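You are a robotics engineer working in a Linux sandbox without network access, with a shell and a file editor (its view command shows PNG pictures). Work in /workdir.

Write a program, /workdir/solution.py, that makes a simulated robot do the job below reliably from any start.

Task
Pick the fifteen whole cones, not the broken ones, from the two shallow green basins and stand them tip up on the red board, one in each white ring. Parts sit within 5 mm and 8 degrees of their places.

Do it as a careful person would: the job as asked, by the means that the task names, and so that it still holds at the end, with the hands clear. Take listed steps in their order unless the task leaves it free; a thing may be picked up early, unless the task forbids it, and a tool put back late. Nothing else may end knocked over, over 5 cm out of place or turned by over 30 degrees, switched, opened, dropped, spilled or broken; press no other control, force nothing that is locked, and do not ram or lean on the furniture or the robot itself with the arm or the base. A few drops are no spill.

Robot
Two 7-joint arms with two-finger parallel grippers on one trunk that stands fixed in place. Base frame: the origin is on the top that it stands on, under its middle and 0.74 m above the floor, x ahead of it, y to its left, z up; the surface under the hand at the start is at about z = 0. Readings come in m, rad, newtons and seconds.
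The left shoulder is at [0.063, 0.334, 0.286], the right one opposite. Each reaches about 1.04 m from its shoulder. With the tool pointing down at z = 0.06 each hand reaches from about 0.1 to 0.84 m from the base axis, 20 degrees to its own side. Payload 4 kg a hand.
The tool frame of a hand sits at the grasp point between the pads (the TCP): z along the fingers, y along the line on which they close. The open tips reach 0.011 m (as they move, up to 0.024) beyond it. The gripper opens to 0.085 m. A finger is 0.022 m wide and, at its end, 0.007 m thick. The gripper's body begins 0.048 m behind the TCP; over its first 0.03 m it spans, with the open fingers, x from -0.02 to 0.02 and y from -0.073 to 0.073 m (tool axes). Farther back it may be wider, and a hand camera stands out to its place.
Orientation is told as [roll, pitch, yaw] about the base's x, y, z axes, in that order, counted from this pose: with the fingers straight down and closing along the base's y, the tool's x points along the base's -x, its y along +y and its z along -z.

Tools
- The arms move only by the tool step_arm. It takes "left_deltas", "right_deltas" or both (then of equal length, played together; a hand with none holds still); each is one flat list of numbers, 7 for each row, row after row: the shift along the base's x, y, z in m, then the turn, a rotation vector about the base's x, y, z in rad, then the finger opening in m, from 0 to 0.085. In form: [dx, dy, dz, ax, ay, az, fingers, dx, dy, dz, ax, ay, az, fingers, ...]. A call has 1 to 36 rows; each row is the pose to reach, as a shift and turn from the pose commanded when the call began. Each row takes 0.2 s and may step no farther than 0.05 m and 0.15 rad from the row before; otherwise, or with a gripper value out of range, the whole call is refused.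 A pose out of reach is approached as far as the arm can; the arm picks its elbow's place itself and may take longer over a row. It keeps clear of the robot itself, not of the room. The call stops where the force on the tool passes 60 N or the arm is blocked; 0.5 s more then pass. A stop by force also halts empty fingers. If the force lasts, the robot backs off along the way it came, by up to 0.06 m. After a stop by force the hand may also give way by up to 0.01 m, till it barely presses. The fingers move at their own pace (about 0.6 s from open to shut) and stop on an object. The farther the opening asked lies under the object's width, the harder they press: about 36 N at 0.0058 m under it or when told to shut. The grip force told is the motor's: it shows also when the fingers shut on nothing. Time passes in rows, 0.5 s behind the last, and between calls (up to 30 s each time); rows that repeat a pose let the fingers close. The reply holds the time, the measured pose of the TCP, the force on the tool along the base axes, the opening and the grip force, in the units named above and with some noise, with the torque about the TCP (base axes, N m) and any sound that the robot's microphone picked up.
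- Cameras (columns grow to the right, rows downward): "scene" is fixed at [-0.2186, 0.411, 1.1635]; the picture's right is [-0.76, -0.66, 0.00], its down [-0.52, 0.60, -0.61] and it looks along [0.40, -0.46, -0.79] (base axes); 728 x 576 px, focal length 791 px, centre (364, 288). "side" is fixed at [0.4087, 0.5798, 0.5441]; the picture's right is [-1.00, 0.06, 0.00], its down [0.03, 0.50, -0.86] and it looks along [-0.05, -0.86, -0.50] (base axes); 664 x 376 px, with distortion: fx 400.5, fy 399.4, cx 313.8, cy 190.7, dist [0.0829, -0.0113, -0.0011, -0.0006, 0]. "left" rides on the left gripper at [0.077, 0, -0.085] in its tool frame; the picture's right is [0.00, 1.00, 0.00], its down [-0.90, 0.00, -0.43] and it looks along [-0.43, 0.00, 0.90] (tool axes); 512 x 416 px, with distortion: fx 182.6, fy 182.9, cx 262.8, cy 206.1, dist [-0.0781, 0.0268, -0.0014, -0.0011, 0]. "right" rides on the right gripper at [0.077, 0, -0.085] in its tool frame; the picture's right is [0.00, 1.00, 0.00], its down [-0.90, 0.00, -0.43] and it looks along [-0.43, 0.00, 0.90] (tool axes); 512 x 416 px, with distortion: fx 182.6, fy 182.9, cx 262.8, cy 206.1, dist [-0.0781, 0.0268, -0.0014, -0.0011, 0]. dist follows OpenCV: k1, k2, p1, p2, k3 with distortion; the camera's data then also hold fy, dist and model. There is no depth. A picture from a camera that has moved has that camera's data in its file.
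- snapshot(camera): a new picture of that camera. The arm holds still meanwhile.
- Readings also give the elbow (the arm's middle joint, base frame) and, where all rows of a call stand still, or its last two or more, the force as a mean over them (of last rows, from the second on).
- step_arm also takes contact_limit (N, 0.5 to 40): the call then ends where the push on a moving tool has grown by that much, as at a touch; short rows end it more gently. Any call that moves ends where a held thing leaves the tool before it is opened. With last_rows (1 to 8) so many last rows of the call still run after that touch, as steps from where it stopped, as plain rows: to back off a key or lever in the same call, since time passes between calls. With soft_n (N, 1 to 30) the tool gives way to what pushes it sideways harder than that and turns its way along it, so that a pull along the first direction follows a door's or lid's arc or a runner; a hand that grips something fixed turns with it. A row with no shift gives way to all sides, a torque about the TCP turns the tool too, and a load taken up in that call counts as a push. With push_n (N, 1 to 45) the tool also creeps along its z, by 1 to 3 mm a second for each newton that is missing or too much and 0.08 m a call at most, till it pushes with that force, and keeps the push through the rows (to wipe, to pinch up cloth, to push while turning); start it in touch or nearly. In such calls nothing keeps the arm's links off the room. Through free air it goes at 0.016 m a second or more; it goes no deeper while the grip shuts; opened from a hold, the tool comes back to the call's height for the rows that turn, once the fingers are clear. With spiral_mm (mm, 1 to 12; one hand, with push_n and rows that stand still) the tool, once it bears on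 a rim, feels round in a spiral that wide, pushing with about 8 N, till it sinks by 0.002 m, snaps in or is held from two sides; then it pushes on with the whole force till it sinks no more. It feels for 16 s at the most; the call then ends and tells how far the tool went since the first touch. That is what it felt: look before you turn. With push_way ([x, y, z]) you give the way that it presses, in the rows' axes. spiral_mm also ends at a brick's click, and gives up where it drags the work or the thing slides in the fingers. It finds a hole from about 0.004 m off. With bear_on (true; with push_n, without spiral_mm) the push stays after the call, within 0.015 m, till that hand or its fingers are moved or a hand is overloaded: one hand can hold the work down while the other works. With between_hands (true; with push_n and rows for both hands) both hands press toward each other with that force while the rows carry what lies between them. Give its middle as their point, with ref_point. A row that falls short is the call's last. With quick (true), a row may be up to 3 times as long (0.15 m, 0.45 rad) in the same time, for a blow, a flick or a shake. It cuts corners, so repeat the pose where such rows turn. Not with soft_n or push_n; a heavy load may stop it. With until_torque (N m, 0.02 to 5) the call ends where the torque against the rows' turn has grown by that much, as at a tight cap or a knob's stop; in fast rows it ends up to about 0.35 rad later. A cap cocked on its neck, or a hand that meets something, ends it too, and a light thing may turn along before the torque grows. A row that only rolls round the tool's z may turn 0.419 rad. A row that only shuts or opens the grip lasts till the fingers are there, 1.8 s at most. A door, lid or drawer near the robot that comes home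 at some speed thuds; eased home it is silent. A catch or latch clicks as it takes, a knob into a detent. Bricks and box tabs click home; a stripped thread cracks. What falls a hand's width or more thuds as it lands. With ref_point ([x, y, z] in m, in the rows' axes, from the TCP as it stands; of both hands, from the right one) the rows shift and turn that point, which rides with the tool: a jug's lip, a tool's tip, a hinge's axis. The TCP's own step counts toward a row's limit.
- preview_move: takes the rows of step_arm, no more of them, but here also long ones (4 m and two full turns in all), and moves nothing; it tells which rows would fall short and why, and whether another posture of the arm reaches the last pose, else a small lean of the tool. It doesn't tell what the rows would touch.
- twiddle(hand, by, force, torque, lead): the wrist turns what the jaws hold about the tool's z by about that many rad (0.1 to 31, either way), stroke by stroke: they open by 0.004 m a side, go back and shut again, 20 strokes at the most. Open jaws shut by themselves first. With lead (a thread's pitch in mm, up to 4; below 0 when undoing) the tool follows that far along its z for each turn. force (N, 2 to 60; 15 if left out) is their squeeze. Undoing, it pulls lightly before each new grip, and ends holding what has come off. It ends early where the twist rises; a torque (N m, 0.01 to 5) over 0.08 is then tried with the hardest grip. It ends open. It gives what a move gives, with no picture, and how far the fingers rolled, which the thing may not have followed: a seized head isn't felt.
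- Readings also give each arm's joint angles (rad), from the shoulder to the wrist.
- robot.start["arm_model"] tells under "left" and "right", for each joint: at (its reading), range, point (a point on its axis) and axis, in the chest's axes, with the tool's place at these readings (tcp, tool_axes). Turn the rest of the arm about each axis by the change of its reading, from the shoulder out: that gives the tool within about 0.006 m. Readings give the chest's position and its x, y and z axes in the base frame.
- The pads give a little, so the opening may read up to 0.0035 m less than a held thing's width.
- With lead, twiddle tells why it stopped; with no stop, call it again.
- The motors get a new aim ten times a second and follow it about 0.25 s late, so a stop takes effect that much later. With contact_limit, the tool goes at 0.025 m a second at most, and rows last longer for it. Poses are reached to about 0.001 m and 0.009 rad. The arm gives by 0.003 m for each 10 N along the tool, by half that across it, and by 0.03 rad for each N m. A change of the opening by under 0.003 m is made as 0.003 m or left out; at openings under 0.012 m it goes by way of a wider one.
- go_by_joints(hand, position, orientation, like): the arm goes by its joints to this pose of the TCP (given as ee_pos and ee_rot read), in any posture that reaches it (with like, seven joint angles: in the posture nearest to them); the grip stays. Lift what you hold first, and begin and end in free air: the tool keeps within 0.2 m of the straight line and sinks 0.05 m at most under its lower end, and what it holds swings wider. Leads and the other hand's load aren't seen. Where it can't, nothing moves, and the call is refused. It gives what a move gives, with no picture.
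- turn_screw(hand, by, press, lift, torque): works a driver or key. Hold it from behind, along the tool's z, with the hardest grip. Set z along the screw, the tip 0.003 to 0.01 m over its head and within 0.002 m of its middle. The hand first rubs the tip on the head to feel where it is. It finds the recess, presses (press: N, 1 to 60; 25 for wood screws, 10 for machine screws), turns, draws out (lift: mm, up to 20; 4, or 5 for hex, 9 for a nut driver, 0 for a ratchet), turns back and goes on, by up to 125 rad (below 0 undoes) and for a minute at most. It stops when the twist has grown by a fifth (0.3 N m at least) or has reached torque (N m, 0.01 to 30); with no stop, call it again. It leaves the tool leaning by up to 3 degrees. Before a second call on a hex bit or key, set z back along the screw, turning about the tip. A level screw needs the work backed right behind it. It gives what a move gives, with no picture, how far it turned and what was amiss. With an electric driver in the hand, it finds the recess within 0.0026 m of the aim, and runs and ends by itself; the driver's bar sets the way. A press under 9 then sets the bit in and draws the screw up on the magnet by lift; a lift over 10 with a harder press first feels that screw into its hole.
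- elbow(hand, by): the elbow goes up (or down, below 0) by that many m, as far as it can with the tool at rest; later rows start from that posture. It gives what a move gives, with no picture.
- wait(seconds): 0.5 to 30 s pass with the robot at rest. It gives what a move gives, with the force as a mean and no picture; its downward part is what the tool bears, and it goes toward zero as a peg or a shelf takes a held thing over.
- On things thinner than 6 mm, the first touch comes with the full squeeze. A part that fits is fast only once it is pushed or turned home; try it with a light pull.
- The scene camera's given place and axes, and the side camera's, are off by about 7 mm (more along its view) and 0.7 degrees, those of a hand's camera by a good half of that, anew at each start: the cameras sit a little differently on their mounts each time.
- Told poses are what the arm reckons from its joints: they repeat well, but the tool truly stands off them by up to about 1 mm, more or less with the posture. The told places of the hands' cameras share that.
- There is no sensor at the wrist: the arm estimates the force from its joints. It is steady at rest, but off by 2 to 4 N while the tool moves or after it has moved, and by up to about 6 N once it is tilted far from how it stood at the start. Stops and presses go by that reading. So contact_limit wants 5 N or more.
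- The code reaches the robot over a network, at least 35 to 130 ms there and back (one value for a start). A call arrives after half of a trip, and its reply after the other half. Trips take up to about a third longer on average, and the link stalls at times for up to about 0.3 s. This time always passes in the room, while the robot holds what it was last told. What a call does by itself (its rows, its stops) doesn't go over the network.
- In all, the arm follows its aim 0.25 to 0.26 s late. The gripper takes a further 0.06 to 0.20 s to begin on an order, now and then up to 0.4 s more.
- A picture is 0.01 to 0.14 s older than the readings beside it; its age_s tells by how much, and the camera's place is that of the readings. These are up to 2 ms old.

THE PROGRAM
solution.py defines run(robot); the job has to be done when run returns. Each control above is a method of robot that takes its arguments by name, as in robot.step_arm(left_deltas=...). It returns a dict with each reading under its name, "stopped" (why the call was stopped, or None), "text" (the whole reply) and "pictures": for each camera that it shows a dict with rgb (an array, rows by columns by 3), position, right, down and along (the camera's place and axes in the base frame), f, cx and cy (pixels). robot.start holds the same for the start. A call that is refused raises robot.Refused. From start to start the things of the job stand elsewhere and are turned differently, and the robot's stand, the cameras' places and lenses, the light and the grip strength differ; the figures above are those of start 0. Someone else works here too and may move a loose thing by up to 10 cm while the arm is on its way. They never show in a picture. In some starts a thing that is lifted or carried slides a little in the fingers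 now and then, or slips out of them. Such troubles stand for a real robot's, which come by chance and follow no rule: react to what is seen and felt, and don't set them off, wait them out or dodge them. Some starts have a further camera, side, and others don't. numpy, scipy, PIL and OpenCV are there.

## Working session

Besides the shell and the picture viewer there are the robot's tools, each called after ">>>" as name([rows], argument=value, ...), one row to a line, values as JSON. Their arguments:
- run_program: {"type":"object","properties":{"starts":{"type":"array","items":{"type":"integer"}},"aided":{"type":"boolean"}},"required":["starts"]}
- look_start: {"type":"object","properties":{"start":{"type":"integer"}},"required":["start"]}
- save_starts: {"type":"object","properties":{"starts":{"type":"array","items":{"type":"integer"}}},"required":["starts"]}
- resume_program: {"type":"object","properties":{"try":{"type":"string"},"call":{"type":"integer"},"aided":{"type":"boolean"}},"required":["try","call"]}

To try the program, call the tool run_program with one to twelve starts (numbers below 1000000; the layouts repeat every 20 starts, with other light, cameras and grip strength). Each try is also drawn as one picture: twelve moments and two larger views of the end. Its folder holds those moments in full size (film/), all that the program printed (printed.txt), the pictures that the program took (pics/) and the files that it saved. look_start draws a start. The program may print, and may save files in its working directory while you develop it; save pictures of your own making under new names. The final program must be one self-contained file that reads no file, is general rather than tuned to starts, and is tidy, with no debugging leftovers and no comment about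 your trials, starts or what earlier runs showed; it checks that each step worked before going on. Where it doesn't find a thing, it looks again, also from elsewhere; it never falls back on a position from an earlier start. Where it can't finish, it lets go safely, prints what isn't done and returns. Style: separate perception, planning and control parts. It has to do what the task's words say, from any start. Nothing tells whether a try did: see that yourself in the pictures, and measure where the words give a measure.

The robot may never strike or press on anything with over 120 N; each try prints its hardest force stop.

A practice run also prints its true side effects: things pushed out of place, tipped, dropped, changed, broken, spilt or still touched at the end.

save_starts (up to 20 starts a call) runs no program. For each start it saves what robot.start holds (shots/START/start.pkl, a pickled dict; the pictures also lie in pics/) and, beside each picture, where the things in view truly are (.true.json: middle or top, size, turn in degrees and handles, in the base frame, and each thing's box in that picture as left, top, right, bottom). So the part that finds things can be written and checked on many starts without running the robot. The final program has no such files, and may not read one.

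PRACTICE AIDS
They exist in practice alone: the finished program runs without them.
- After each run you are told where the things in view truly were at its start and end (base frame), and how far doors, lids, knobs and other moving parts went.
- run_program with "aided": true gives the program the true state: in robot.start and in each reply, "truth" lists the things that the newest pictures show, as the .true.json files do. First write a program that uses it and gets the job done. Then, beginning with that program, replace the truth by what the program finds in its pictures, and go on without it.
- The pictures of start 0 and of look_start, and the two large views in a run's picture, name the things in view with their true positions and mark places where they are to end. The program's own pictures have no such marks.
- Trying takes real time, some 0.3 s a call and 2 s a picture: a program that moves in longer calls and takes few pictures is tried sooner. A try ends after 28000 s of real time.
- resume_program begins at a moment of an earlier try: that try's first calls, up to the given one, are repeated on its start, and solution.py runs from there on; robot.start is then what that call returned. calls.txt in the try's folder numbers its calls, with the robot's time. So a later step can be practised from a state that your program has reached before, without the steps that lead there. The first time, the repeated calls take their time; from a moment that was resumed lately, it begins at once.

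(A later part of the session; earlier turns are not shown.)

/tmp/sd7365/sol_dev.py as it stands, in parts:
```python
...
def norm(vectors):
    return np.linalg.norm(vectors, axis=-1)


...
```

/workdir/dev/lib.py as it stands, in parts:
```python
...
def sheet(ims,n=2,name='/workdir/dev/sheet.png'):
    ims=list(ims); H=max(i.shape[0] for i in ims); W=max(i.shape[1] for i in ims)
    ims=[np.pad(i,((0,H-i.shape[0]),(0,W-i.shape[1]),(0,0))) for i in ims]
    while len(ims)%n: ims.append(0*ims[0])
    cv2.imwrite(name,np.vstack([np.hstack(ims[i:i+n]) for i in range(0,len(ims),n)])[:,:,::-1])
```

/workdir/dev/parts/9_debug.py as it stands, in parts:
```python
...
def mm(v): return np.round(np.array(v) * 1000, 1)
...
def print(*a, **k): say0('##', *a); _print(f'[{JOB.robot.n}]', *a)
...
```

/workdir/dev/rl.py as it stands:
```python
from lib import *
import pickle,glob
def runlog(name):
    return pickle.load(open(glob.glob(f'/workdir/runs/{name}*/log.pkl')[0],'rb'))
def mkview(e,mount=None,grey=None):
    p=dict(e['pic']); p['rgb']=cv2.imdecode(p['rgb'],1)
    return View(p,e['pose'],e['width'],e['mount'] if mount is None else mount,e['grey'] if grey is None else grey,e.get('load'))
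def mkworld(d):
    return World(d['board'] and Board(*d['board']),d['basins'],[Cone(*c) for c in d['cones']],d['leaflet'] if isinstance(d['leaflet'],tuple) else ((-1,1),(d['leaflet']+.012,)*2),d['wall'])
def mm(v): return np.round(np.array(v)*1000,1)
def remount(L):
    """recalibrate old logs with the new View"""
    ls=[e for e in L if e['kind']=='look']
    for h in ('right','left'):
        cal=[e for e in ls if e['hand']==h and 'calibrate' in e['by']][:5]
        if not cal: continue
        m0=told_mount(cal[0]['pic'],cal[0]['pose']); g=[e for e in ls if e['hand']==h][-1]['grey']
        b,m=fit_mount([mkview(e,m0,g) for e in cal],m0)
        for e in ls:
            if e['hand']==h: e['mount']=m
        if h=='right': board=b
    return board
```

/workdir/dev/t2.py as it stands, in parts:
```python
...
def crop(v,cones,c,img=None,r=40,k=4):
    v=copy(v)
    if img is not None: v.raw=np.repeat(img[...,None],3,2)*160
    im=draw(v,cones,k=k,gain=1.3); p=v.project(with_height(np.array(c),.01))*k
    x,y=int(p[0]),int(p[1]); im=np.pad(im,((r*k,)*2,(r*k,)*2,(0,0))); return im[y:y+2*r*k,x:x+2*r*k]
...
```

```bash
cd /workdir/dev; export OMP_NUM_THREADS=1; cat > t6.py <<'E'
from t2 import *
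import sys
name=sys.argv[1]; c=np.array([float(sys.argv[2]),float(sys.argv[3])]); L=runlog(name); ims=[]
for n in map(int,sys.argv[4:]):
    e=min((e for e in L if e['kind']=='look'),key=lambda e:abs(e['n']-n)); v=mkview(e); W=mkworld(e['world'])
    if 'survey' in e['by']: W=mkworld([w for w in L if w['kind']=='world' and w['n']>=e['n']][0]['world'])
    print(e['n'],e['by'][-2:],[(*mm(t['centre']).astype(int).tolist(),t['tilt']) for t in e['truth'] if 'cone' in t['name'] and norm(t['centre'][:2]-c)<.07])
    ims.append(crop(v,W.cones,c,r=60,k=3))
sheet(ims,3)
E
python3 t6.py 021_start71 .36 -.345 439 455 461 466 468 593
```

```text
439 ['views_of', 'view_of'] [(387, -389, 33, 0), (345, -390, 33, 0), (385, -310, 33, 0), (374, -333, 33, 0), (385, -349, 33, 0)]
456 ['pick', 'recheck'] [(387, -389, 33, 0), (345, -390, 33, 0), (385, -310, 33, 0), (374, -333, 33, 0), (385, -349, 33, 0)]
462 ['g', 'put'] [(387, -389, 33, 0), (345, -390, 33, 0), (385, -310, 33, 0), (344, -349, 99, 0), (354, -366, 99, 0)]
466 ['put', 'recheck'] [(387, -389, 33, 0), (345, -390, 33, 0), (385, -310, 33, 0), (344, -349, 33, 0), (354, -366, 33, 0)]
468 ['views_of', 'view_of'] [(387, -389, 33, 0), (345, -390, 33, 0), (385, -310, 33, 0), (344, -349, 33, 0), (354, -366, 33, 0)]
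593 ['pick', 'recheck'] [(387, -389, 33, 0), (345, -390, 33, 0), (385, -310, 33, 0), (344, -349, 33, 0), (354, -366, 33, 0)]
```

View /workdir/dev/sheet.png

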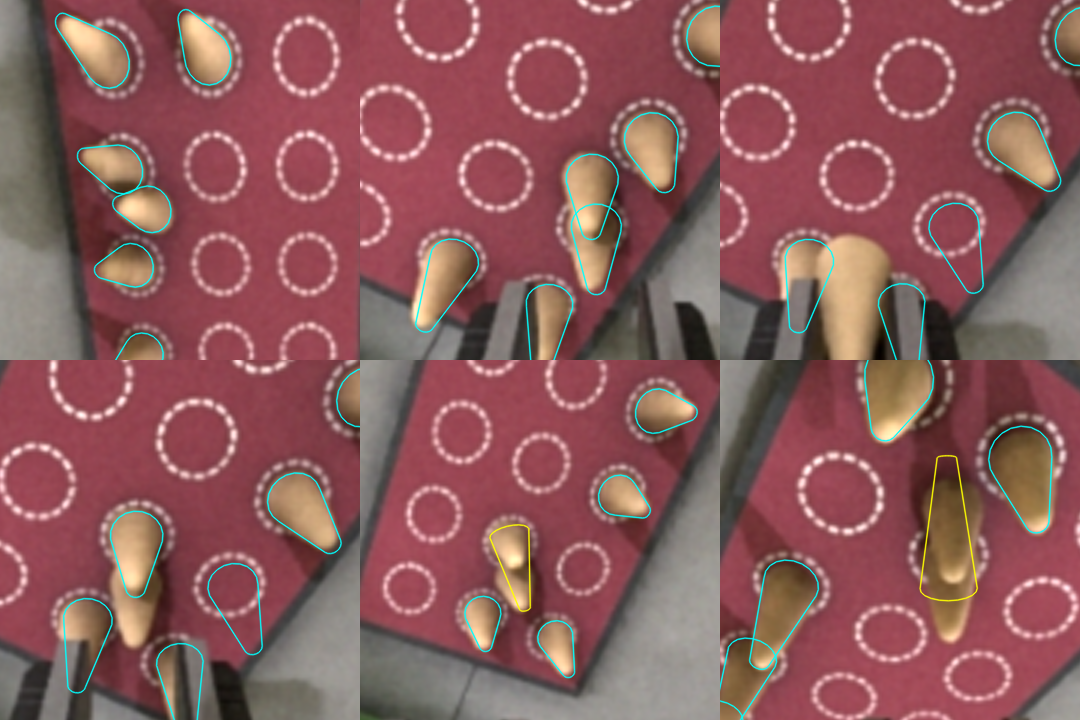

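```bash
cd /workdir; ls dev dev/parts; wc -l dev/parts/*; cat dev/build.sh; cat dev/parts/0_head.py
```

```text
dev:
build.sh
col.py
faults_f1.py
faults_f2.py
faults_stress.py
hand.png
handpic.py
hands.png
kin0.py
lib.py
m0.png
m12.png
m16.png
m4.png
m8.png
meas.py
mont.py
o1.txt
o2.txt
parts
parts_old
parts_v15
rl.py
sheet.png
sheet.py
st.py
t1.py
t2.py
t3.py
t4.py
t5.py
t6.py
t_kin.py
t_mc.py
t_moved.py
t_plan.py
t_see.py
top.png
top.py

dev/parts:
0_head.py
1_see.py
2_kin.py
3_plan.py
4_hand.py
5_job.py
9_debug.py
  246 dev/parts/0_head.py
  458 dev/parts/1_see.py
   93 dev/parts/2_kin.py
  402 dev/parts/3_plan.py
  144 dev/parts/4_hand.py
  375 dev/parts/5_job.py
  126 dev/parts/9_debug.py
 1844 total
#!/bin/bash
cd /workdir/dev/parts
cat [0-8]*.py > /workdir/solution.py
if [ -n "$1" ]; then sed -e "s/@MODE@/$1/" -e "/@FAULTS@/{r ../faults_$1.py
d}" 9_debug.py >> /workdir/solution.py; fi
python3 -m py_compile /workdir/solution.py && rm -rf /workdir/__pycache__; wc -l /workdir/solution.py
"""Stand the whole cones from the two basins tip up in the rings of the red board.

Each cone makes three trips. It is lifted out of its basin and laid on a free spot of the table.
There it is gripped with the hand leaning far over its tip, swung upright and stood on its base.
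Last it is gripped from above and set into its ring. Every step starts from what the hand cameras
show and is checked by camera, grip and touch; after any surprise the table is surveyed anew.

A tool pose is [x, y, z, heading, roll, pitch]: the heading is the compass direction of the
hand's camera side, and a positive pitch leans the wrist over that side.
"""
from copy import copy
from dataclasses import dataclass, field, replace
from functools import lru_cache, partial
from itertools import islice, product

import cv2
import numpy as np
from scipy.optimize import least_squares
from scipy.spatial.transform import Rotation

# =============================================================================================
# The things and the hand (m, rad)
# =============================================================================================

DEG = np.pi / 180
UP = np.array([0.0, 0.0, 1.0])
EIGHT_WAYS = np.arange(8) * 45 * DEG

CONE_COUNT = 15
CONE_LENGTH = 0.042
STUMP_LENGTH = 0.024
CONE_RADIUS = 0.0095
TAPER = 9 * DEG

BOARD_HALF = np.array([0.11, 0.07])
BOARD_TOP = 0.012
RING_RADIUS = 0.0127
RING_GRID = 0.04 * np.array([(i, j) for i in range(-2, 3) for j in range(-1, 2)])

BASIN_RADIUS = 0.1405
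BASIN_HEIGHT = 0.043
BASIN_FLOOR = 0.004
BASIN_PROFILE = ([0.119, 0.130], [BASIN_FLOOR, BASIN_HEIGHT])  # radii and heights of the inner wall

LEAFLET_HEIGHT = 0.265
LEAFLET_DEPTH = 0.19
LEAFLET_SLOPE = 2.0

PAD_END = 0.024
PAD_HALF = 0.011
FINGER_TIP = 0.0075
FINGERS_DOWN = np.diag([1.0, -1.0, -1.0])  # tool axes at zero heading, roll and pitch
TOLD_ZERO = np.diag([-1.0, 1.0, -1.0])     # tool axes where the readings say [0, 0, 0]


class Trouble(Exception):
    """A step didn't go as planned, so the things have to be looked at again."""


def wrap(angle):
    return (angle + np.pi) % (2 * np.pi) - np.pi


def direction(angle):
    return np.stack([np.cos(angle), np.sin(angle)], axis=-1)


def turn(axis, angle):
    """Rotation matrices about one of the base axes (0, 1 or 2)."""
    angle = np.asarray(angle, float)
    i, j = (axis + 1) % 3, (axis + 2) % 3
    matrix = np.zeros(angle.shape + (3, 3))
    matrix[..., axis, axis] = 1
    matrix[..., i, i] = matrix[..., j, j] = np.cos(angle)
    matrix[..., j, i] = np.sin(angle)
    matrix[..., i, j] = -np.sin(angle)
    return matrix


def tool_axes(pose):
    """The tool's x, y and z axes as columns."""
    return turn(2, pose[..., 3]) @ turn(0, pose[..., 4]) @ turn(1, pose[..., 5]) @ FINGERS_DOWN


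def tool_pose(position, axes):
    m = axes @ FINGERS_DOWN
    angles = [np.arctan2(-m[..., 0, 1], m[..., 1, 1]), np.arcsin(np.clip(m[..., 2, 1], -1, 1)),
              np.arctan2(-m[..., 2, 0], m[..., 2, 2])]
    return np.concatenate([position, np.stack(angles, axis=-1)], axis=-1)


def raised(pose, by):
    return pose + np.multiply.outer(by, [0, 0, 1, 0, 0, 0])


def at_height(pose, z):
    return raised(pose, z - pose[..., 2])


def with_height(xy, z):
    return np.concatenate([xy, np.broadcast_to(z, np.shape(xy)[:-1])[..., None]], axis=-1)


def norm(vectors):
    return np.linalg.norm(vectors, axis=-1)


def dot(a, b):
    return (a * b).sum(axis=-1)


def ranked(costs):
    """The indices of the finite costs, lowest first."""
    return np.argsort(costs)[:np.isfinite(costs).sum()]


def grid(low, high, step):
    return np.stack(np.meshgrid(*(np.arange(a, b, step) for a, b in zip(low, high)), indexing="ij"), -1)


@dataclass(eq=False)
class Cone:
    """A cone at rest. The spot is under the middle of its base; a lying one points along its yaw."""
    spot: np.ndarray
    floor: float
    standing: bool
    yaw: float = 0.0
    whole: bool = True

    @property
    def length(self):
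        return CONE_LENGTH if self.whole else STUMP_LENGTH

    @property
    def axes(self):
        """The cone's own axes as columns; the first runs from its base to its tip."""
        return turn(2, self.yaw) @ turn(1, -np.pi / 2 if self.standing else TAPER)

    @property
    def base(self):
        return with_height(self.spot, self.floor + (0 if self.standing else CONE_RADIUS * np.cos(TAPER)))

    @property
    def middle(self):
        return self.base + self.axes[..., 0] * self.length / 2

    def rolled(self, by):
        """The lying cone after its thick end has rolled this far to its left, round the point that it tapers to."""
        reach = CONE_RADIUS / np.tan(TAPER)
        yaw = self.yaw - by / reach
        return replace(self, spot=self.spot + reach * (direction(self.yaw) - direction(yaw)), yaw=yaw)

    def hull(self):
        return self.base + cone_hull(self.length) @ self.axes.T

    def top(self, xy, margin):
        """The height of the cone over these places if it is widened by a margin, and zero beside it."""
        if self.standing:
            inside = CONE_RADIUS + margin - norm(xy - self.spot)
            return (self.floor + np.minimum(inside / np.tan(TAPER), self.length)) * (inside > 0)
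        along, across = np.moveaxis((xy - self.spot) @ turn(2, self.yaw)[:2, :2], -1, 0)
        radius = cone_radius(np.clip(along - margin, 0, None))
        inside = (along > -margin - 0.0015) & (along < self.length + margin) & (np.abs(across) < radius + margin)
        return (self.floor + 2 * radius) * inside


def cone_radius(along):
    return CONE_RADIUS - along * np.tan(TAPER)


@lru_cache
def cone_hull(length):
    """Points on the two rims of a cone, in its own axes."""
    circle = direction(np.arange(20) * np.pi / 10)
    return np.vstack([np.column_stack([np.full(20, s), cone_radius(s) * circle]) for s in (0, length)])


@dataclass
class Board:
    centre: np.ndarray
    yaw: float

    def place(self, local):
        return self.centre + local @ turn(2, self.yaw)[:2, :2].T

    def local(self, xy):
        return (xy - self.centre) @ turn(2, self.yaw)[:2, :2]

    def along_rows(self, xy):
        """How far along a row of rings, and how far toward the back row, these places are."""
        return (self.local(xy) * [1, -np.sign(np.sin(self.yaw))]).T

    def corners(self, margin=0.0):
        return self.place((BOARD_HALF + margin) * [(1, 1), (-1, 1), (-1, -1), (1, -1)])

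    def covers(self, xy, margin=0.0):
        return (np.abs(self.local(xy)) < BOARD_HALF + margin).all(axis=-1)

    @property
    def rings(self):
        return self.place(RING_GRID)


@dataclass
class World:
    """What is known of the table. Until they are seen, the leaflet and the side wall are taken as near."""
    board: Board = None
    basins: list = field(default_factory=list)
    cones: list = field(default_factory=list)
    leaflet: tuple = ((-1, 1), (0.44, 0.44))  # y and x of two points on its foot
    wall: float = -0.5                        # y up to which the room is known to be free on the right

    def foot(self, y):
        """How far ahead the table is free of the leaflet."""
        return np.interp(y, *self.leaflet)

    def basin_at(self, xy):
        return next((basin for basin in self.basins if norm(xy - basin) < BASIN_PROFILE[0][0] + 0.003), None)

    def floor_at(self, xy):
        if self.basin_at(xy) is not None:
            return BASIN_FLOOR
        return BOARD_TOP if self.board.covers(xy) else 0.0

    @property
    def span(self):
        """The stretch of y that belongs to this job."""
        middles = [basin[1] for basin in self.basins] + [self.board.centre[1]]
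        return min(middles) - BASIN_RADIUS - 0.05, max(middles) + BASIN_RADIUS + 0.04

    def in_job_area(self, xy):
        x, y = xy[..., 0], xy[..., 1]
        inside = (x > 0.05) & (x < self.foot(y)) & (y > self.span[0]) & (y < self.span[1])
        return np.any([inside] + [norm(xy - basin) < BASIN_RADIUS for basin in self.basins], axis=0)

    def way_out(self, cone):
        """The level shift that draws a cone on the table out from under the rim of a basin."""
        for basin in self.basins:
            depth = BASIN_RADIUS + 0.002 - norm(cone.hull()[:, :2] - basin).min()
            if cone.floor == 0 and depth > 0:
                return depth * (cone.middle[:2] - basin) / norm(cone.middle[:2] - basin)
        return np.zeros(2)

    def ring_miss(self, cone):
        """How far a cone stands from the middle of the nearest ring."""
        return norm(self.board.rings - cone.spot).min() if cone.standing else np.inf
```

```bash
cd /workdir; cat dev/parts/1_see.py
```

```text
# =============================================================================================
# Perception: the board, the basins, the leaflet and the cones in the hand cameras' pictures
# =============================================================================================

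EDGE_BLUR = 2.5  # px
CONE_HUE = np.array([0.06, 0.085])
CONE_PRICE = 0.15  # share of one cone's pixels that each further cone has to explain


def told_mount(picture, pose):
    """The camera's turn (a rotation vector) and place in the tool's frame, as the picture tells them."""
    tool = tool_axes(pose)
    axes = np.array([picture[key] for key in ("right", "down", "along")]) @ tool
    return np.r_[Rotation.from_matrix(axes).as_rotvec(), (picture["position"] - pose[:3]) @ tool]


class View:
    """One picture of a hand camera, placed by the tool's pose and with the colour cast taken out."""

    def __init__(self, picture, pose, opening, mount, grey, load=None):
        self.tcp, self.tool = pose[:3], tool_axes(pose)
        self.focal = np.array([picture["f"], picture.get("fy", picture["f"])])
        self.centre = np.array([picture["cx"], picture["cy"]])
        self.dist = np.array(picture.get("dist", np.zeros(5)))
        self.remount(mount)
        self.open = self.clear_of_fingers(picture["rgb"].shape[:2], opening)
        if load is not None:
            self.open &= ~grown(self.outline(self.tcp + load @ self.tool.T), 14)
        self.raw = cv2.GaussianBlur(picture["rgb"].astype(np.float32), (0, 0), 0.6)
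        self.grey = commonest_grey(self.raw[self.open]) if grey is None else grey
        self.rgb = self.raw / np.maximum(self.grey, 1).astype(np.float32)
        self.light = self.rgb.mean(axis=2)
        self.hue = -np.diff(self.rgb, axis=2) / (3 * self.light[..., None] + 0.1)
        warm, yellow = np.moveaxis(self.hue, 2, 0)
        self.green = (warm < -0.1) & (yellow > 0.08)
        self.red = (warm > 0.12) & (yellow < 0.015)
        self.tan = (np.abs(warm - 0.03) < 0.11) & (yellow > 0.045) & (yellow + 1.5 * warm > 0.09)
        self.tan &= (self.light > 0.2) & self.open

    def remount(self, mount):
        self.axes = Rotation.from_rotvec(mount[:3]).as_matrix() @ self.tool.T
        self.position = self.tcp + self.tool @ mount[3:]

    def clear_of_fingers(self, shape, opening):
        """Mask of what lies ahead of the fingertips or between the pads."""
        half = opening / 2 - 0.001
        corners = np.array([(PAD_HALF, -half, PAD_END), (PAD_HALF, half, PAD_END),
                            (-PAD_HALF, half, -0.032), (-PAD_HALF, -half, -0.032)])
        gap = self.project(self.tcp + corners @ self.tool.T).round().astype(np.int32)
        gap[:2, 1] -= 8
        mask = np.zeros(shape, np.uint8)
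        mask[:gap[:2, 1].min() + 1] = 1
        return cv2.fillConvexPoly(mask, gap, 1) > 0

    def outline(self, points):
        """Mask of the convex body with these points."""
        corners = cv2.convexHull(self.project(points).round().astype(np.int32))
        return cv2.fillConvexPoly(np.zeros(self.open.shape, np.uint8), corners, 1) > 0

    def outside(self, points, pixels):
        """How far these pixels lie outside the outline of the convex body with these points."""
        points = self.project(points)
        outline = points[cv2.convexHull(points.astype(np.float32), returnPoints=False)[:, 0]]
        edges = np.roll(outline, -1, axis=0) - outline
        normals = edges[:, ::-1] * [1, -1] / (norm(edges)[:, None] + 1e-9)
        return (normals @ pixels.T - dot(outline, normals)[:, None]).max(axis=0)

    def distorted(self, flat):
        k1, k2, p1, p2, k3 = self.dist
        x, y = flat[..., 0], flat[..., 1]
        r2 = np.minimum(x * x + y * y, 3.5)
        skew = np.stack([2 * p1 * x * y + p2 * (r2 + 2 * x * x), p1 * (r2 + 2 * y * y) + 2 * p2 * x * y], -1)
        return flat * (1 + r2 * (k1 + r2 * (k2 + r2 * k3)))[..., None] + skew

    def project(self, points):
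        seen = (points - self.position) @ self.axes.T
        flat = np.clip(seen[..., :2] / np.maximum(seen[..., 2:], 1e-3), -4, 4)
        return self.distorted(flat) * self.focal + self.centre

    def on_plane(self, pixels, z):
        """Where the rays through these pixels meet the level plane at height z."""
        wanted = flat = (pixels - self.centre) / self.focal
        for _ in range(6):
            flat = flat + wanted - self.distorted(flat)
        rays = with_height(flat, 1.0) @ self.axes
        return self.position[:2] + rays[..., :2] * (z - self.position[2]) / np.minimum(rays[..., 2:], -1e-3)

    def sample(self, image, points):
        """The image's values at points of the room; zero where they are out of the picture."""
        pixels = self.project(points).astype(np.float32).reshape(len(points), -1, 2)
        values = cv2.remap(image.astype(np.float32), pixels, None, cv2.INTER_LINEAR)
        return values.reshape(points.shape[:-1] + image.shape[2:])

    def shows(self, points):
        return self.sample(self.open, points) > 0.9

    def tan_share(self):
        """How much of each pixel has the cones' colour rather than that of its surroundings."""
        near = grown(self.tan, 3)
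        plain = (~near & self.open).astype(np.float32)[..., None]
        around = cv2.GaussianBlur(np.dstack([self.hue * plain, plain]), (0, 0), 3)
        ground = around[..., :2] / (around[..., 2:] + 1e-9)
        contrast = CONE_HUE - ground
        paling = ground / np.sqrt(dot(ground, ground) + 0.05 ** 2)[..., None]  # as white marks and gloss do
        telling = contrast - paling * dot(contrast, paling)[..., None]
        share = dot(self.hue - ground, telling) / (dot(contrast, telling) + 1e-4)
        return np.clip(np.where(self.tan, np.maximum(share, 0.8), share), 0, 1) * near


def commonest_grey(colours):
    pale = np.ptp(colours, axis=1) < 0.35 * colours.mean(axis=1)
    return np.median(colours[pale] if pale.any() else colours, axis=0)


def grown(mask, by):
    disc = cv2.getStructuringElement(cv2.MORPH_ELLIPSE, (2 * by + 1,) * 2)
    return cv2.dilate(mask.astype(np.uint8), disc) > 0


def pixels_of(mask):
    return np.argwhere(mask)[:, ::-1].astype(float)


class RingMarks:
    """The pixels of the white dashes on the board, each with the ring that it is nearest to."""

    def __init__(self, view, board):
        ridge = cv2.morphologyEx(view.rgb[..., 1], cv2.MORPH_TOPHAT, np.ones((7, 7), np.uint8))
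        contrast = ridge / (view.rgb[..., 1] - ridge + 0.1)
        marks = (contrast > 0.35) & grown(view.red, 2) & ~grown(view.tan, 2) & ~grown(~view.open, 4)
        marks[marks] = board.covers(view.on_plane(pixels_of(marks), BOARD_TOP), -0.008)
        self.view, self.pixels, self.weights = view, pixels_of(marks), np.minimum(contrast[marks], 1.0)
        local = board.local(view.on_plane(self.pixels, BOARD_TOP))
        self.rings = RING_GRID[norm(local[:, None] - RING_GRID).argmin(axis=1)]

    def misses(self, board):
        return norm(self.view.on_plane(self.pixels, BOARD_TOP) - board.place(self.rings)) - RING_RADIUS


def fit_rings(all_marks, board, mount=()):
    """The board's pose that suits the marks best. If a mount is given, the camera's is fitted too."""
    def misses(values):
        for marks in all_marks if len(mount) else ():
            marks.view.remount(values[3:])
        parts = [marks.weights * marks.misses(Board(values[:2], values[2])) for marks in all_marks]
        return 1000 * np.concatenate(parts + [(values - first) / 20])

    first = np.r_[board.centre, board.yaw, mount]
    values = least_squares(misses, first, loss="soft_l1", x_scale=0.01).x
    misses(values)
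    return Board(values[:2], values[2]), values[3:]


def fit_board(views, board):
    for _ in range(2):
        board, _ = fit_rings([RingMarks(view, board) for view in views], board)
    return board


def board_agrees(view, board):
    """Whether the rings and the red of the board are where this pose of it puts them."""
    misses = RingMarks(view, board).misses(board)
    if len(misses) < 30 or np.mean(np.abs(misses) < 0.0035) < 0.7:
        return False
    xy = board.place(grid(-BOARD_HALF - 0.03, BOARD_HALF + 0.03, 0.003))
    points = with_height(xy, BOARD_TOP)
    red = view.sample(view.red, points) > 0.5
    bare = view.sample(~grown(view.tan | ~view.open, 4), points) > 0.5
    plain = board.covers(xy, -0.012) & (np.abs(norm(xy[..., None, :] - board.rings) - RING_RADIUS) > 0.005).all(axis=-1)
    astray = (red & ~board.covers(xy, 0.005)) | (~red & plain)
    return np.sum(astray & bare) < 0.06 * np.sum(red & bare)


def find_board(view):
    """The red board that this picture shows whole, or None."""
    xy = grid(view.position[:2] - 0.6, view.position[:2] + 0.6, 0.003)
    red = view.sample(grown(view.red, 1) & view.open, with_height(xy, BOARD_TOP)) > 0.5
    count, labels, stats, _ = cv2.connectedComponentsWithStats(red.astype(np.uint8))
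    for label in [i for i in range(1, count) if stats[i, cv2.CC_STAT_AREA] > 1000]:
        centre, sides, angle = cv2.minAreaRect(xy[labels == label].astype(np.float32))
        if np.abs(np.sort(sides)[::-1] - 2 * BOARD_HALF).max() < 0.03:
            board = fit_board([view], Board(np.array(centre), (angle + 90 * (sides[1] > sides[0])) * DEG))
            if board_agrees(view, board):
                return board
    return None


def fit_mount(views, mount):
    """The board's pose and the camera's mount from pictures of the whole board, or None if they disagree."""
    pairs = [(view, board) for view in views if (board := find_board(view))]
    if len(pairs) < 3:
        return None
    first = pairs[0][1]
    marks = [RingMarks(view, replace(board, yaw=first.yaw + wrap(2 * (board.yaw - first.yaw)) / 2)) for view, board in pairs]
    board, mount = fit_rings(marks, first, mount)
    agreed = all(norm(fit_board([view], board).centre - board.centre) < 0.0015 for view, _ in pairs)
    return (board, mount) if agreed else None


def table_grey(view, board):
    xy = grid(board.centre - 0.16, board.centre + 0.16, 0.005)
    points = with_height(xy[board.covers(xy, 0.05) & ~board.covers(xy, 0.015)], 0.0)
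    bare = view.shows(points) & (view.sample(view.green | view.red, points) < 0.1)
    return np.median(view.sample(view.raw, points)[bare], axis=0)


def find_basins(view):
    """The centres of the green basins of which this picture shows a good part of the rim."""
    green = cv2.morphologyEx((view.green & view.open).astype(np.uint8), cv2.MORPH_OPEN, np.ones((3, 3)))
    inner = cv2.erode(view.open.astype(np.uint8), np.ones((7, 7)), borderValue=0) > 0
    basins = []
    for contour in cv2.findContours(green, cv2.RETR_EXTERNAL, cv2.CHAIN_APPROX_NONE)[0]:
        pixels = contour[inner[contour[:, 0, 1], contour[:, 0, 0]], 0]
        if len(pixels) < 80:
            continue
        rim = view.on_plane(pixels.astype(float), BASIN_HEIGHT)
        middle = view.on_plane(contour[:, 0].mean(axis=0), BASIN_HEIGHT)
        trials = grid(middle - 0.14, middle + 0.14, 0.007).reshape(-1, 2)
        votes = (np.abs(norm(rim[::3] - trials[:, None]) - BASIN_RADIUS) < 0.005).sum(axis=1)
        fit = least_squares(lambda centre: norm(rim - centre) - BASIN_RADIUS, trials[votes.argmax()],
                            loss="cauchy", f_scale=0.002)
        arc = (rim - fit.x)[np.abs(fit.fun) < 0.004]
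        if len(np.unique(np.floor(np.arctan2(*arc.T) / (10 * DEG)))) >= 13:
            basins.append(fit.x)
    return basins


def find_leaflet(views, board):
    """The y and x of two points on the leaflet's foot behind the board: the first straight step from table
    to white paper that all the pictures show in the same place. Without one it is taken to be near."""
    edge, ends, skews = board.corners()[:, 0].max(), np.array([-0.25, 0.25]), np.linspace(-0.2, 0.2, 21)
    xy = grid((edge + 0.02, -0.12), (edge + 0.32, 0.121), 0.002)
    shares, sharpness = [], []
    for skew in skews:
        points = with_height(xy @ [[1, 0], [skew, 1]] + (0, board.centre[1]), 0.0)
        light = np.array([view.sample(view.light, points) for view in views]) + 0.01
        seen = np.all([view.shows(points) for view in views], axis=0)
        seen = seen[6:] & seen[:-6]
        shares.append((seen & (light[:, 6:] > 1.2 * light[:, :-6]).all(axis=0)).sum(axis=1) / np.maximum(seen.sum(axis=1), 60))
        sharpness.append((seen * np.clip(light[:, 4:-2] / light[:, 2:-4], 1, 1.5).mean(axis=0) - seen).sum(axis=1))
    steps = np.argwhere(np.array(shares) > 0.65)
    if not len(steps):
        return board.centre[1] + ends, np.full(2, edge + 0.08)
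    skew, row = max(steps[steps[:, 1] < steps[:, 1].min() + 10], key=lambda step: sharpness[step[0]][step[1]])
    return board.centre[1] + ends, xy[row + 1, 0, 0] + skews[skew] * ends


@dataclass
class Patch:
    """Some pixels of a picture, how much each has the cones' colour, and how much of that is explained."""
    view: View
    pixels: np.ndarray
    tan: np.ndarray
    taken: np.ndarray

    def cover(self, cone):
        return np.clip(0.5 - self.view.outside(cone.hull(), self.pixels) / EDGE_BLUR, 0, 1)

    def thinned(self):
        kept = self.pixels @ [1, 2] % 5 == 0
        return Patch(self.view, self.pixels[kept], self.tan[kept], self.taken[kept])


def clashes(cones):
    """For each pair of these cones, whether they would have to reach into each other."""
    spots = np.array([cone.spot for cone in cones])
    xy = grid(spots.min(axis=0) - CONE_LENGTH, spots.max(axis=0) + CONE_LENGTH, 0.002).reshape(-1, 2)
    footprints = np.array([cone.top(xy, -0.0015) > 0 for cone in cones], np.float32)
    return footprints @ footprints.T > 3


def oddness(cones):
    """How much a set of cones has to explain to be believed. Each has to earn its place, and more so
    if it stands in a basin, lies on the board, or is a broken one outside the basins."""
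    return sum(1 + (cone.floor == (BASIN_FLOOR if cone.standing else BOARD_TOP))
               + (not cone.whole and cone.floor != BASIN_FLOOR) for cone in cones)


class Silhouettes:
    """Explains the cone-coloured parts of one or more pictures by the outlines of cones."""

    def __init__(self, views, world):
        self.views, self.world = views, world
        self.tan = [view.tan_share() for view in views]
        self.usable = [view.open & ~self.board_sides(view) for view in views]
        self.cones = []

    def board_sides(self, view):
        """Mask of the board's wooden sides, which have much the colour of the cones."""
        mask = np.zeros(view.open.shape, np.uint8)
        corners = self.world.board.corners()
        for a, b in zip(corners, np.roll(corners, -1, axis=0)):
            if (view.position[:2] - a) @ ((a + b) / 2 - self.world.board.centre) > 0:
                edge = np.linspace(a, b, 12)
                side = np.vstack([with_height(edge, 0.0), with_height(edge[::-1], BOARD_TOP)])
                cv2.fillPoly(mask, [view.project(side).round().astype(np.int32)], 1)
        return grown(mask, 2)

    def patches(self, cones):
        """For each picture: the pixels around these cones, their colour, and what the known cones explain."""
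        points, first, patches = np.vstack([cone.hull() for cone in cones]), cones[0], []
        for view, tan, usable in zip(self.views, self.tan, self.usable):
            pixels = pixels_of(grown(view.outline(points), 6) & usable)
            for basin in self.world.basins:
                across = norm(view.on_plane(pixels, BASIN_HEIGHT) - basin)
                if basin is self.world.basin_at(first.middle[:2]):
                    pixels = pixels[across < BASIN_PROFILE[0][1]]
                elif not all(cone.standing for cone in cones):
                    pixels = pixels[across > BASIN_RADIUS]
            patches.append(Patch(view, pixels, tan[tuple(pixels.astype(int).T[::-1])], np.zeros(len(pixels))))
        return self.beside([other for other in self.cones if norm(other.spot - first.spot) < 0.14], patches)

    @staticmethod
    def beside(cones, patches):
        """The patches with these cones explaining their part as well."""
        return [replace(patch, taken=np.max([patch.taken] + [patch.cover(cone) for cone in cones], axis=0))
                for patch in patches]

    def misfit(self, cones, patches):
        return np.concatenate([patch.taken - patch.tan for patch in self.beside(cones, patches)])

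    def gain(self, cones, patches):
        """How much better the pictures are explained with these cones, in pixels."""
        return np.sum(self.misfit([], patches) ** 2) - np.sum(self.misfit(cones, patches) ** 2)

    def refined(self, cone, patches, stiffness=0.05):
        """The cone shifted and turned to suit the pictures. The stiffness (per mm) holds it near its place."""
        def moved(change):
            yaw = cone.yaw + change[2] * 0.05 * (not cone.standing)
            swing = (direction(cone.yaw) - direction(yaw)) * cone.length / 3
            return replace(cone, spot=cone.spot + change[:2] / 1000 + swing, yaw=yaw)

        def misses(values):
            return np.r_[self.misfit([moved(values - start)], patches), stiffness * (values - start)]

        start = np.full(3, 10.0)  # away from zero, as the solver's steps are relative
        return moved(least_squares(misses, start, diff_step=0.01, xtol=2e-3, max_nfev=15).x - start)

    def convincing(self, cone):
        """Whether most of the cone is in the pictures, and has the cones' colour there."""
        patches = self.patches([cone])
        own = [patch.cover(cone) * (1 - patch.taken) for patch in patches]
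        areas = [cv2.contourArea(cv2.convexHull(view.project(cone.hull()).astype(np.float32))) for view in self.views]
        seen = max(part.sum() / (area + 1) for part, area in zip(own, areas))
        return seen > 0.6 and self.gain([cone], patches) > 0.45 * sum(np.sum(part ** 2) for part in own)

    def guesses(self, view, tan, pixel):
        """Cones of each kind that have their thick end at this pixel and their waist on the cones' colour."""
        floor = self.world.floor_at(view.on_plane(pixel, 0.014))
        xy = view.on_plane(pixel, floor + 0.008)
        cones = [Cone(view.on_plane(pixel, floor + z), floor, True) for z in (0.0, 0.008, 0.016)]
        cones += [Cone(xy - 0.009 * direction(yaw), floor, False, yaw, whole)
                  for yaw in np.arange(24) * 15 * DEG for whole in {True, floor == BOARD_TOP}]
        waists = np.array([cone.base + 0.6 * cone.length * cone.axes[:, 0] for cone in cones])
        return [cone for cone, share in zip(cones, view.sample(tan, waists)) if share > 0.3 or cone.standing]

    @staticmethod
    def layouts(guesses, firsts, patches):
        """The most promising sets of guesses, each made up of other kinds. Cones that touch make one
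        blob, so each of the firsts is tried, and joined by the guesses that explain most of the rest."""
        covers = np.array([np.concatenate([patch.cover(cone) for patch in patches]) for cone in guesses])
        worth = np.concatenate([(1 - patch.taken) * (3 * patch.tan - 2) for patch in patches])
        clashing = clashes(guesses)
        layouts, taken, barred = [[guesses[index]] for index in firsts], covers[firsts], clashing[firsts]
        for _ in range(4):
            gains = ((1 - taken) * worth) @ covers.T
            gains[barred | (gains < 0.1 * covers.sum(axis=1))] = 0
            for index in np.flatnonzero(gains.any(axis=1)):
                partner = gains[index].argmax()
                layouts[index].append(guesses[partner])
                taken[index] = np.maximum(taken[index], covers[partner])
                barred[index] |= clashing[partner]
        best, price = {}, CONE_PRICE * (covers[firsts] @ worth).max()
        for index in np.argsort(price * np.array([oddness(layout) for layout in layouts]) - taken @ worth):
            kinds = [(cone.standing, cone.whole) for cone in layouts[index]]
            best.setdefault((kinds[0], *sorted(kinds)), layouts[index])
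        return [layout for rank, layout in enumerate(best.values()) if rank < 4 or len(layout) == 1]

    def fitted(self, layout, patches):
        """The cones of a set, each fitted beside the others."""
        layout = list(layout)
        for index in list(range(len(layout))) * min(len(layout), 2):
            layout[index] = self.refined(layout[index], self.beside(layout[:index] + layout[index + 1:], patches))
        return layout

    def best_of(self, layouts, patches):
        """The set of cones that suits the pictures best once fitted. Its lying ones are tried at the other length too."""
        def merit(layout):
            impossible = np.triu(clashes(layout + near), 1)[:len(layout)].sum()
            return self.gain(layout, patches) - price * (oddness(layout) + 2 * impossible)

        layouts = [self.fitted(layout, patches) for layout in layouts]
        near = [cone for cone in self.cones if norm(cone.spot - layouts[0][0].spot) < 0.1]
        price = CONE_PRICE * max(self.gain(layout[:1], patches) for layout in layouts)
        best = max(layouts, key=merit)
        for index in [index for index, cone in enumerate(best) if not cone.standing and len(best) > 1]:
            other = best[:index] + [replace(best[index], whole=not best[index].whole)] + best[index + 1:]
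            best = max(best, self.fitted(other, patches), key=merit)
        return best

    def confirm(self, expected):
        """Refits the expected cones. Returns for each what was found in its place, or None."""
        found = {}
        self.cones = list(expected)
        for cone in expected:
            self.cones.remove(cone)
            fitted = self.refined(cone, self.patches([cone]), stiffness=0.7)
            found[cone] = fitted if self.convincing(fitted) else None
            self.cones.append(found[cone] or cone)
        return found

    def identify(self, cone):
        """One of the known cones, or the broken cone in its place if that suits the pictures better."""
        self.cones.remove(cone)
        thick_end = cone.spot + 0.009 * direction(cone.yaw)
        yaws = cone.yaw + np.arange(6) * 60 * DEG
        kinds = [cone] + [Cone(thick_end - 0.009 * direction(yaw), cone.floor, False, yaw, False) for yaw in yaws]
        self.cones += self.best_of([[kind] for kind in kinds], self.patches(kinds))
        return self.cones[-1]

    def cones_at(self, view, tan, pixel, thickness):
        """The cone that suits this pixel of a blob best and those next to it, if the blob is thick enough."""
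        size = (with_height(view.on_plane(pixel, 0.014), 0.014) - view.position) @ view.axes[2] / view.focal[0]
        labels = cv2.connectedComponents(grown(thickness > 0, 2).astype(np.uint8))[1]
        seeds = pixels_of((labels == labels[pixel[1], pixel[0]]) & (thickness * size > 0.0045))
        seeds = seeds[((seeds - pixel) % max(round(0.003 / size), 1) == 0).all(axis=1)]
        guesses = [cone for seed in seeds[norm(seeds - pixel).argsort()] if norm(seed - pixel) * size < 0.05
                   for cone in self.guesses(view, tan, seed)]
        firsts = [index for index, cone in enumerate(guesses) if view.outside(cone.hull(), pixel[None]) < 0]
        if not firsts:
            return []
        patches = self.patches(guesses)
        cones = self.best_of(self.layouts(guesses, firsts, [patch.thinned() for patch in patches]), patches)
        return [cone for cone in cones if norm(cone.middle - cones[0].middle) < 0.045]

    def discover(self, wanted):
        """Finds cones for the blobs that are still unexplained, the thickest first, where wanted(xy) holds."""
        def explained(cone):
            for view, mask in zip(self.views, blobs):
                mask[view.outline(cone.hull())] = 0

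        known, blobs = len(self.cones), [np.uint8((tan > 0.5) & usable) for tan, usable in zip(self.tan, self.usable)]
        for view, mask in zip(self.views, blobs):
            mask[mask > 0] = wanted(view.on_plane(pixels_of(mask), 0.014))
        for cone in self.cones:
            explained(cone)
        while blobs:
            thickness = np.array([cv2.distanceTransform(mask, cv2.DIST_L2, 5) for mask in blobs])
            index, row, column = map(int, np.unravel_index(thickness.argmax(), thickness.shape))
            if thickness.max() < 2.5:
                break
            for cone in self.cones_at(self.views[index], self.tan[index], np.array([column, row]), thickness[index]):
                if self.convincing(cone):
                    self.cones.append(cone)
                    explained(cone)
            cv2.circle(blobs[index], (column, row), int(thickness.max()) + 1, 0, -1)
        return self.cones[known:]
```

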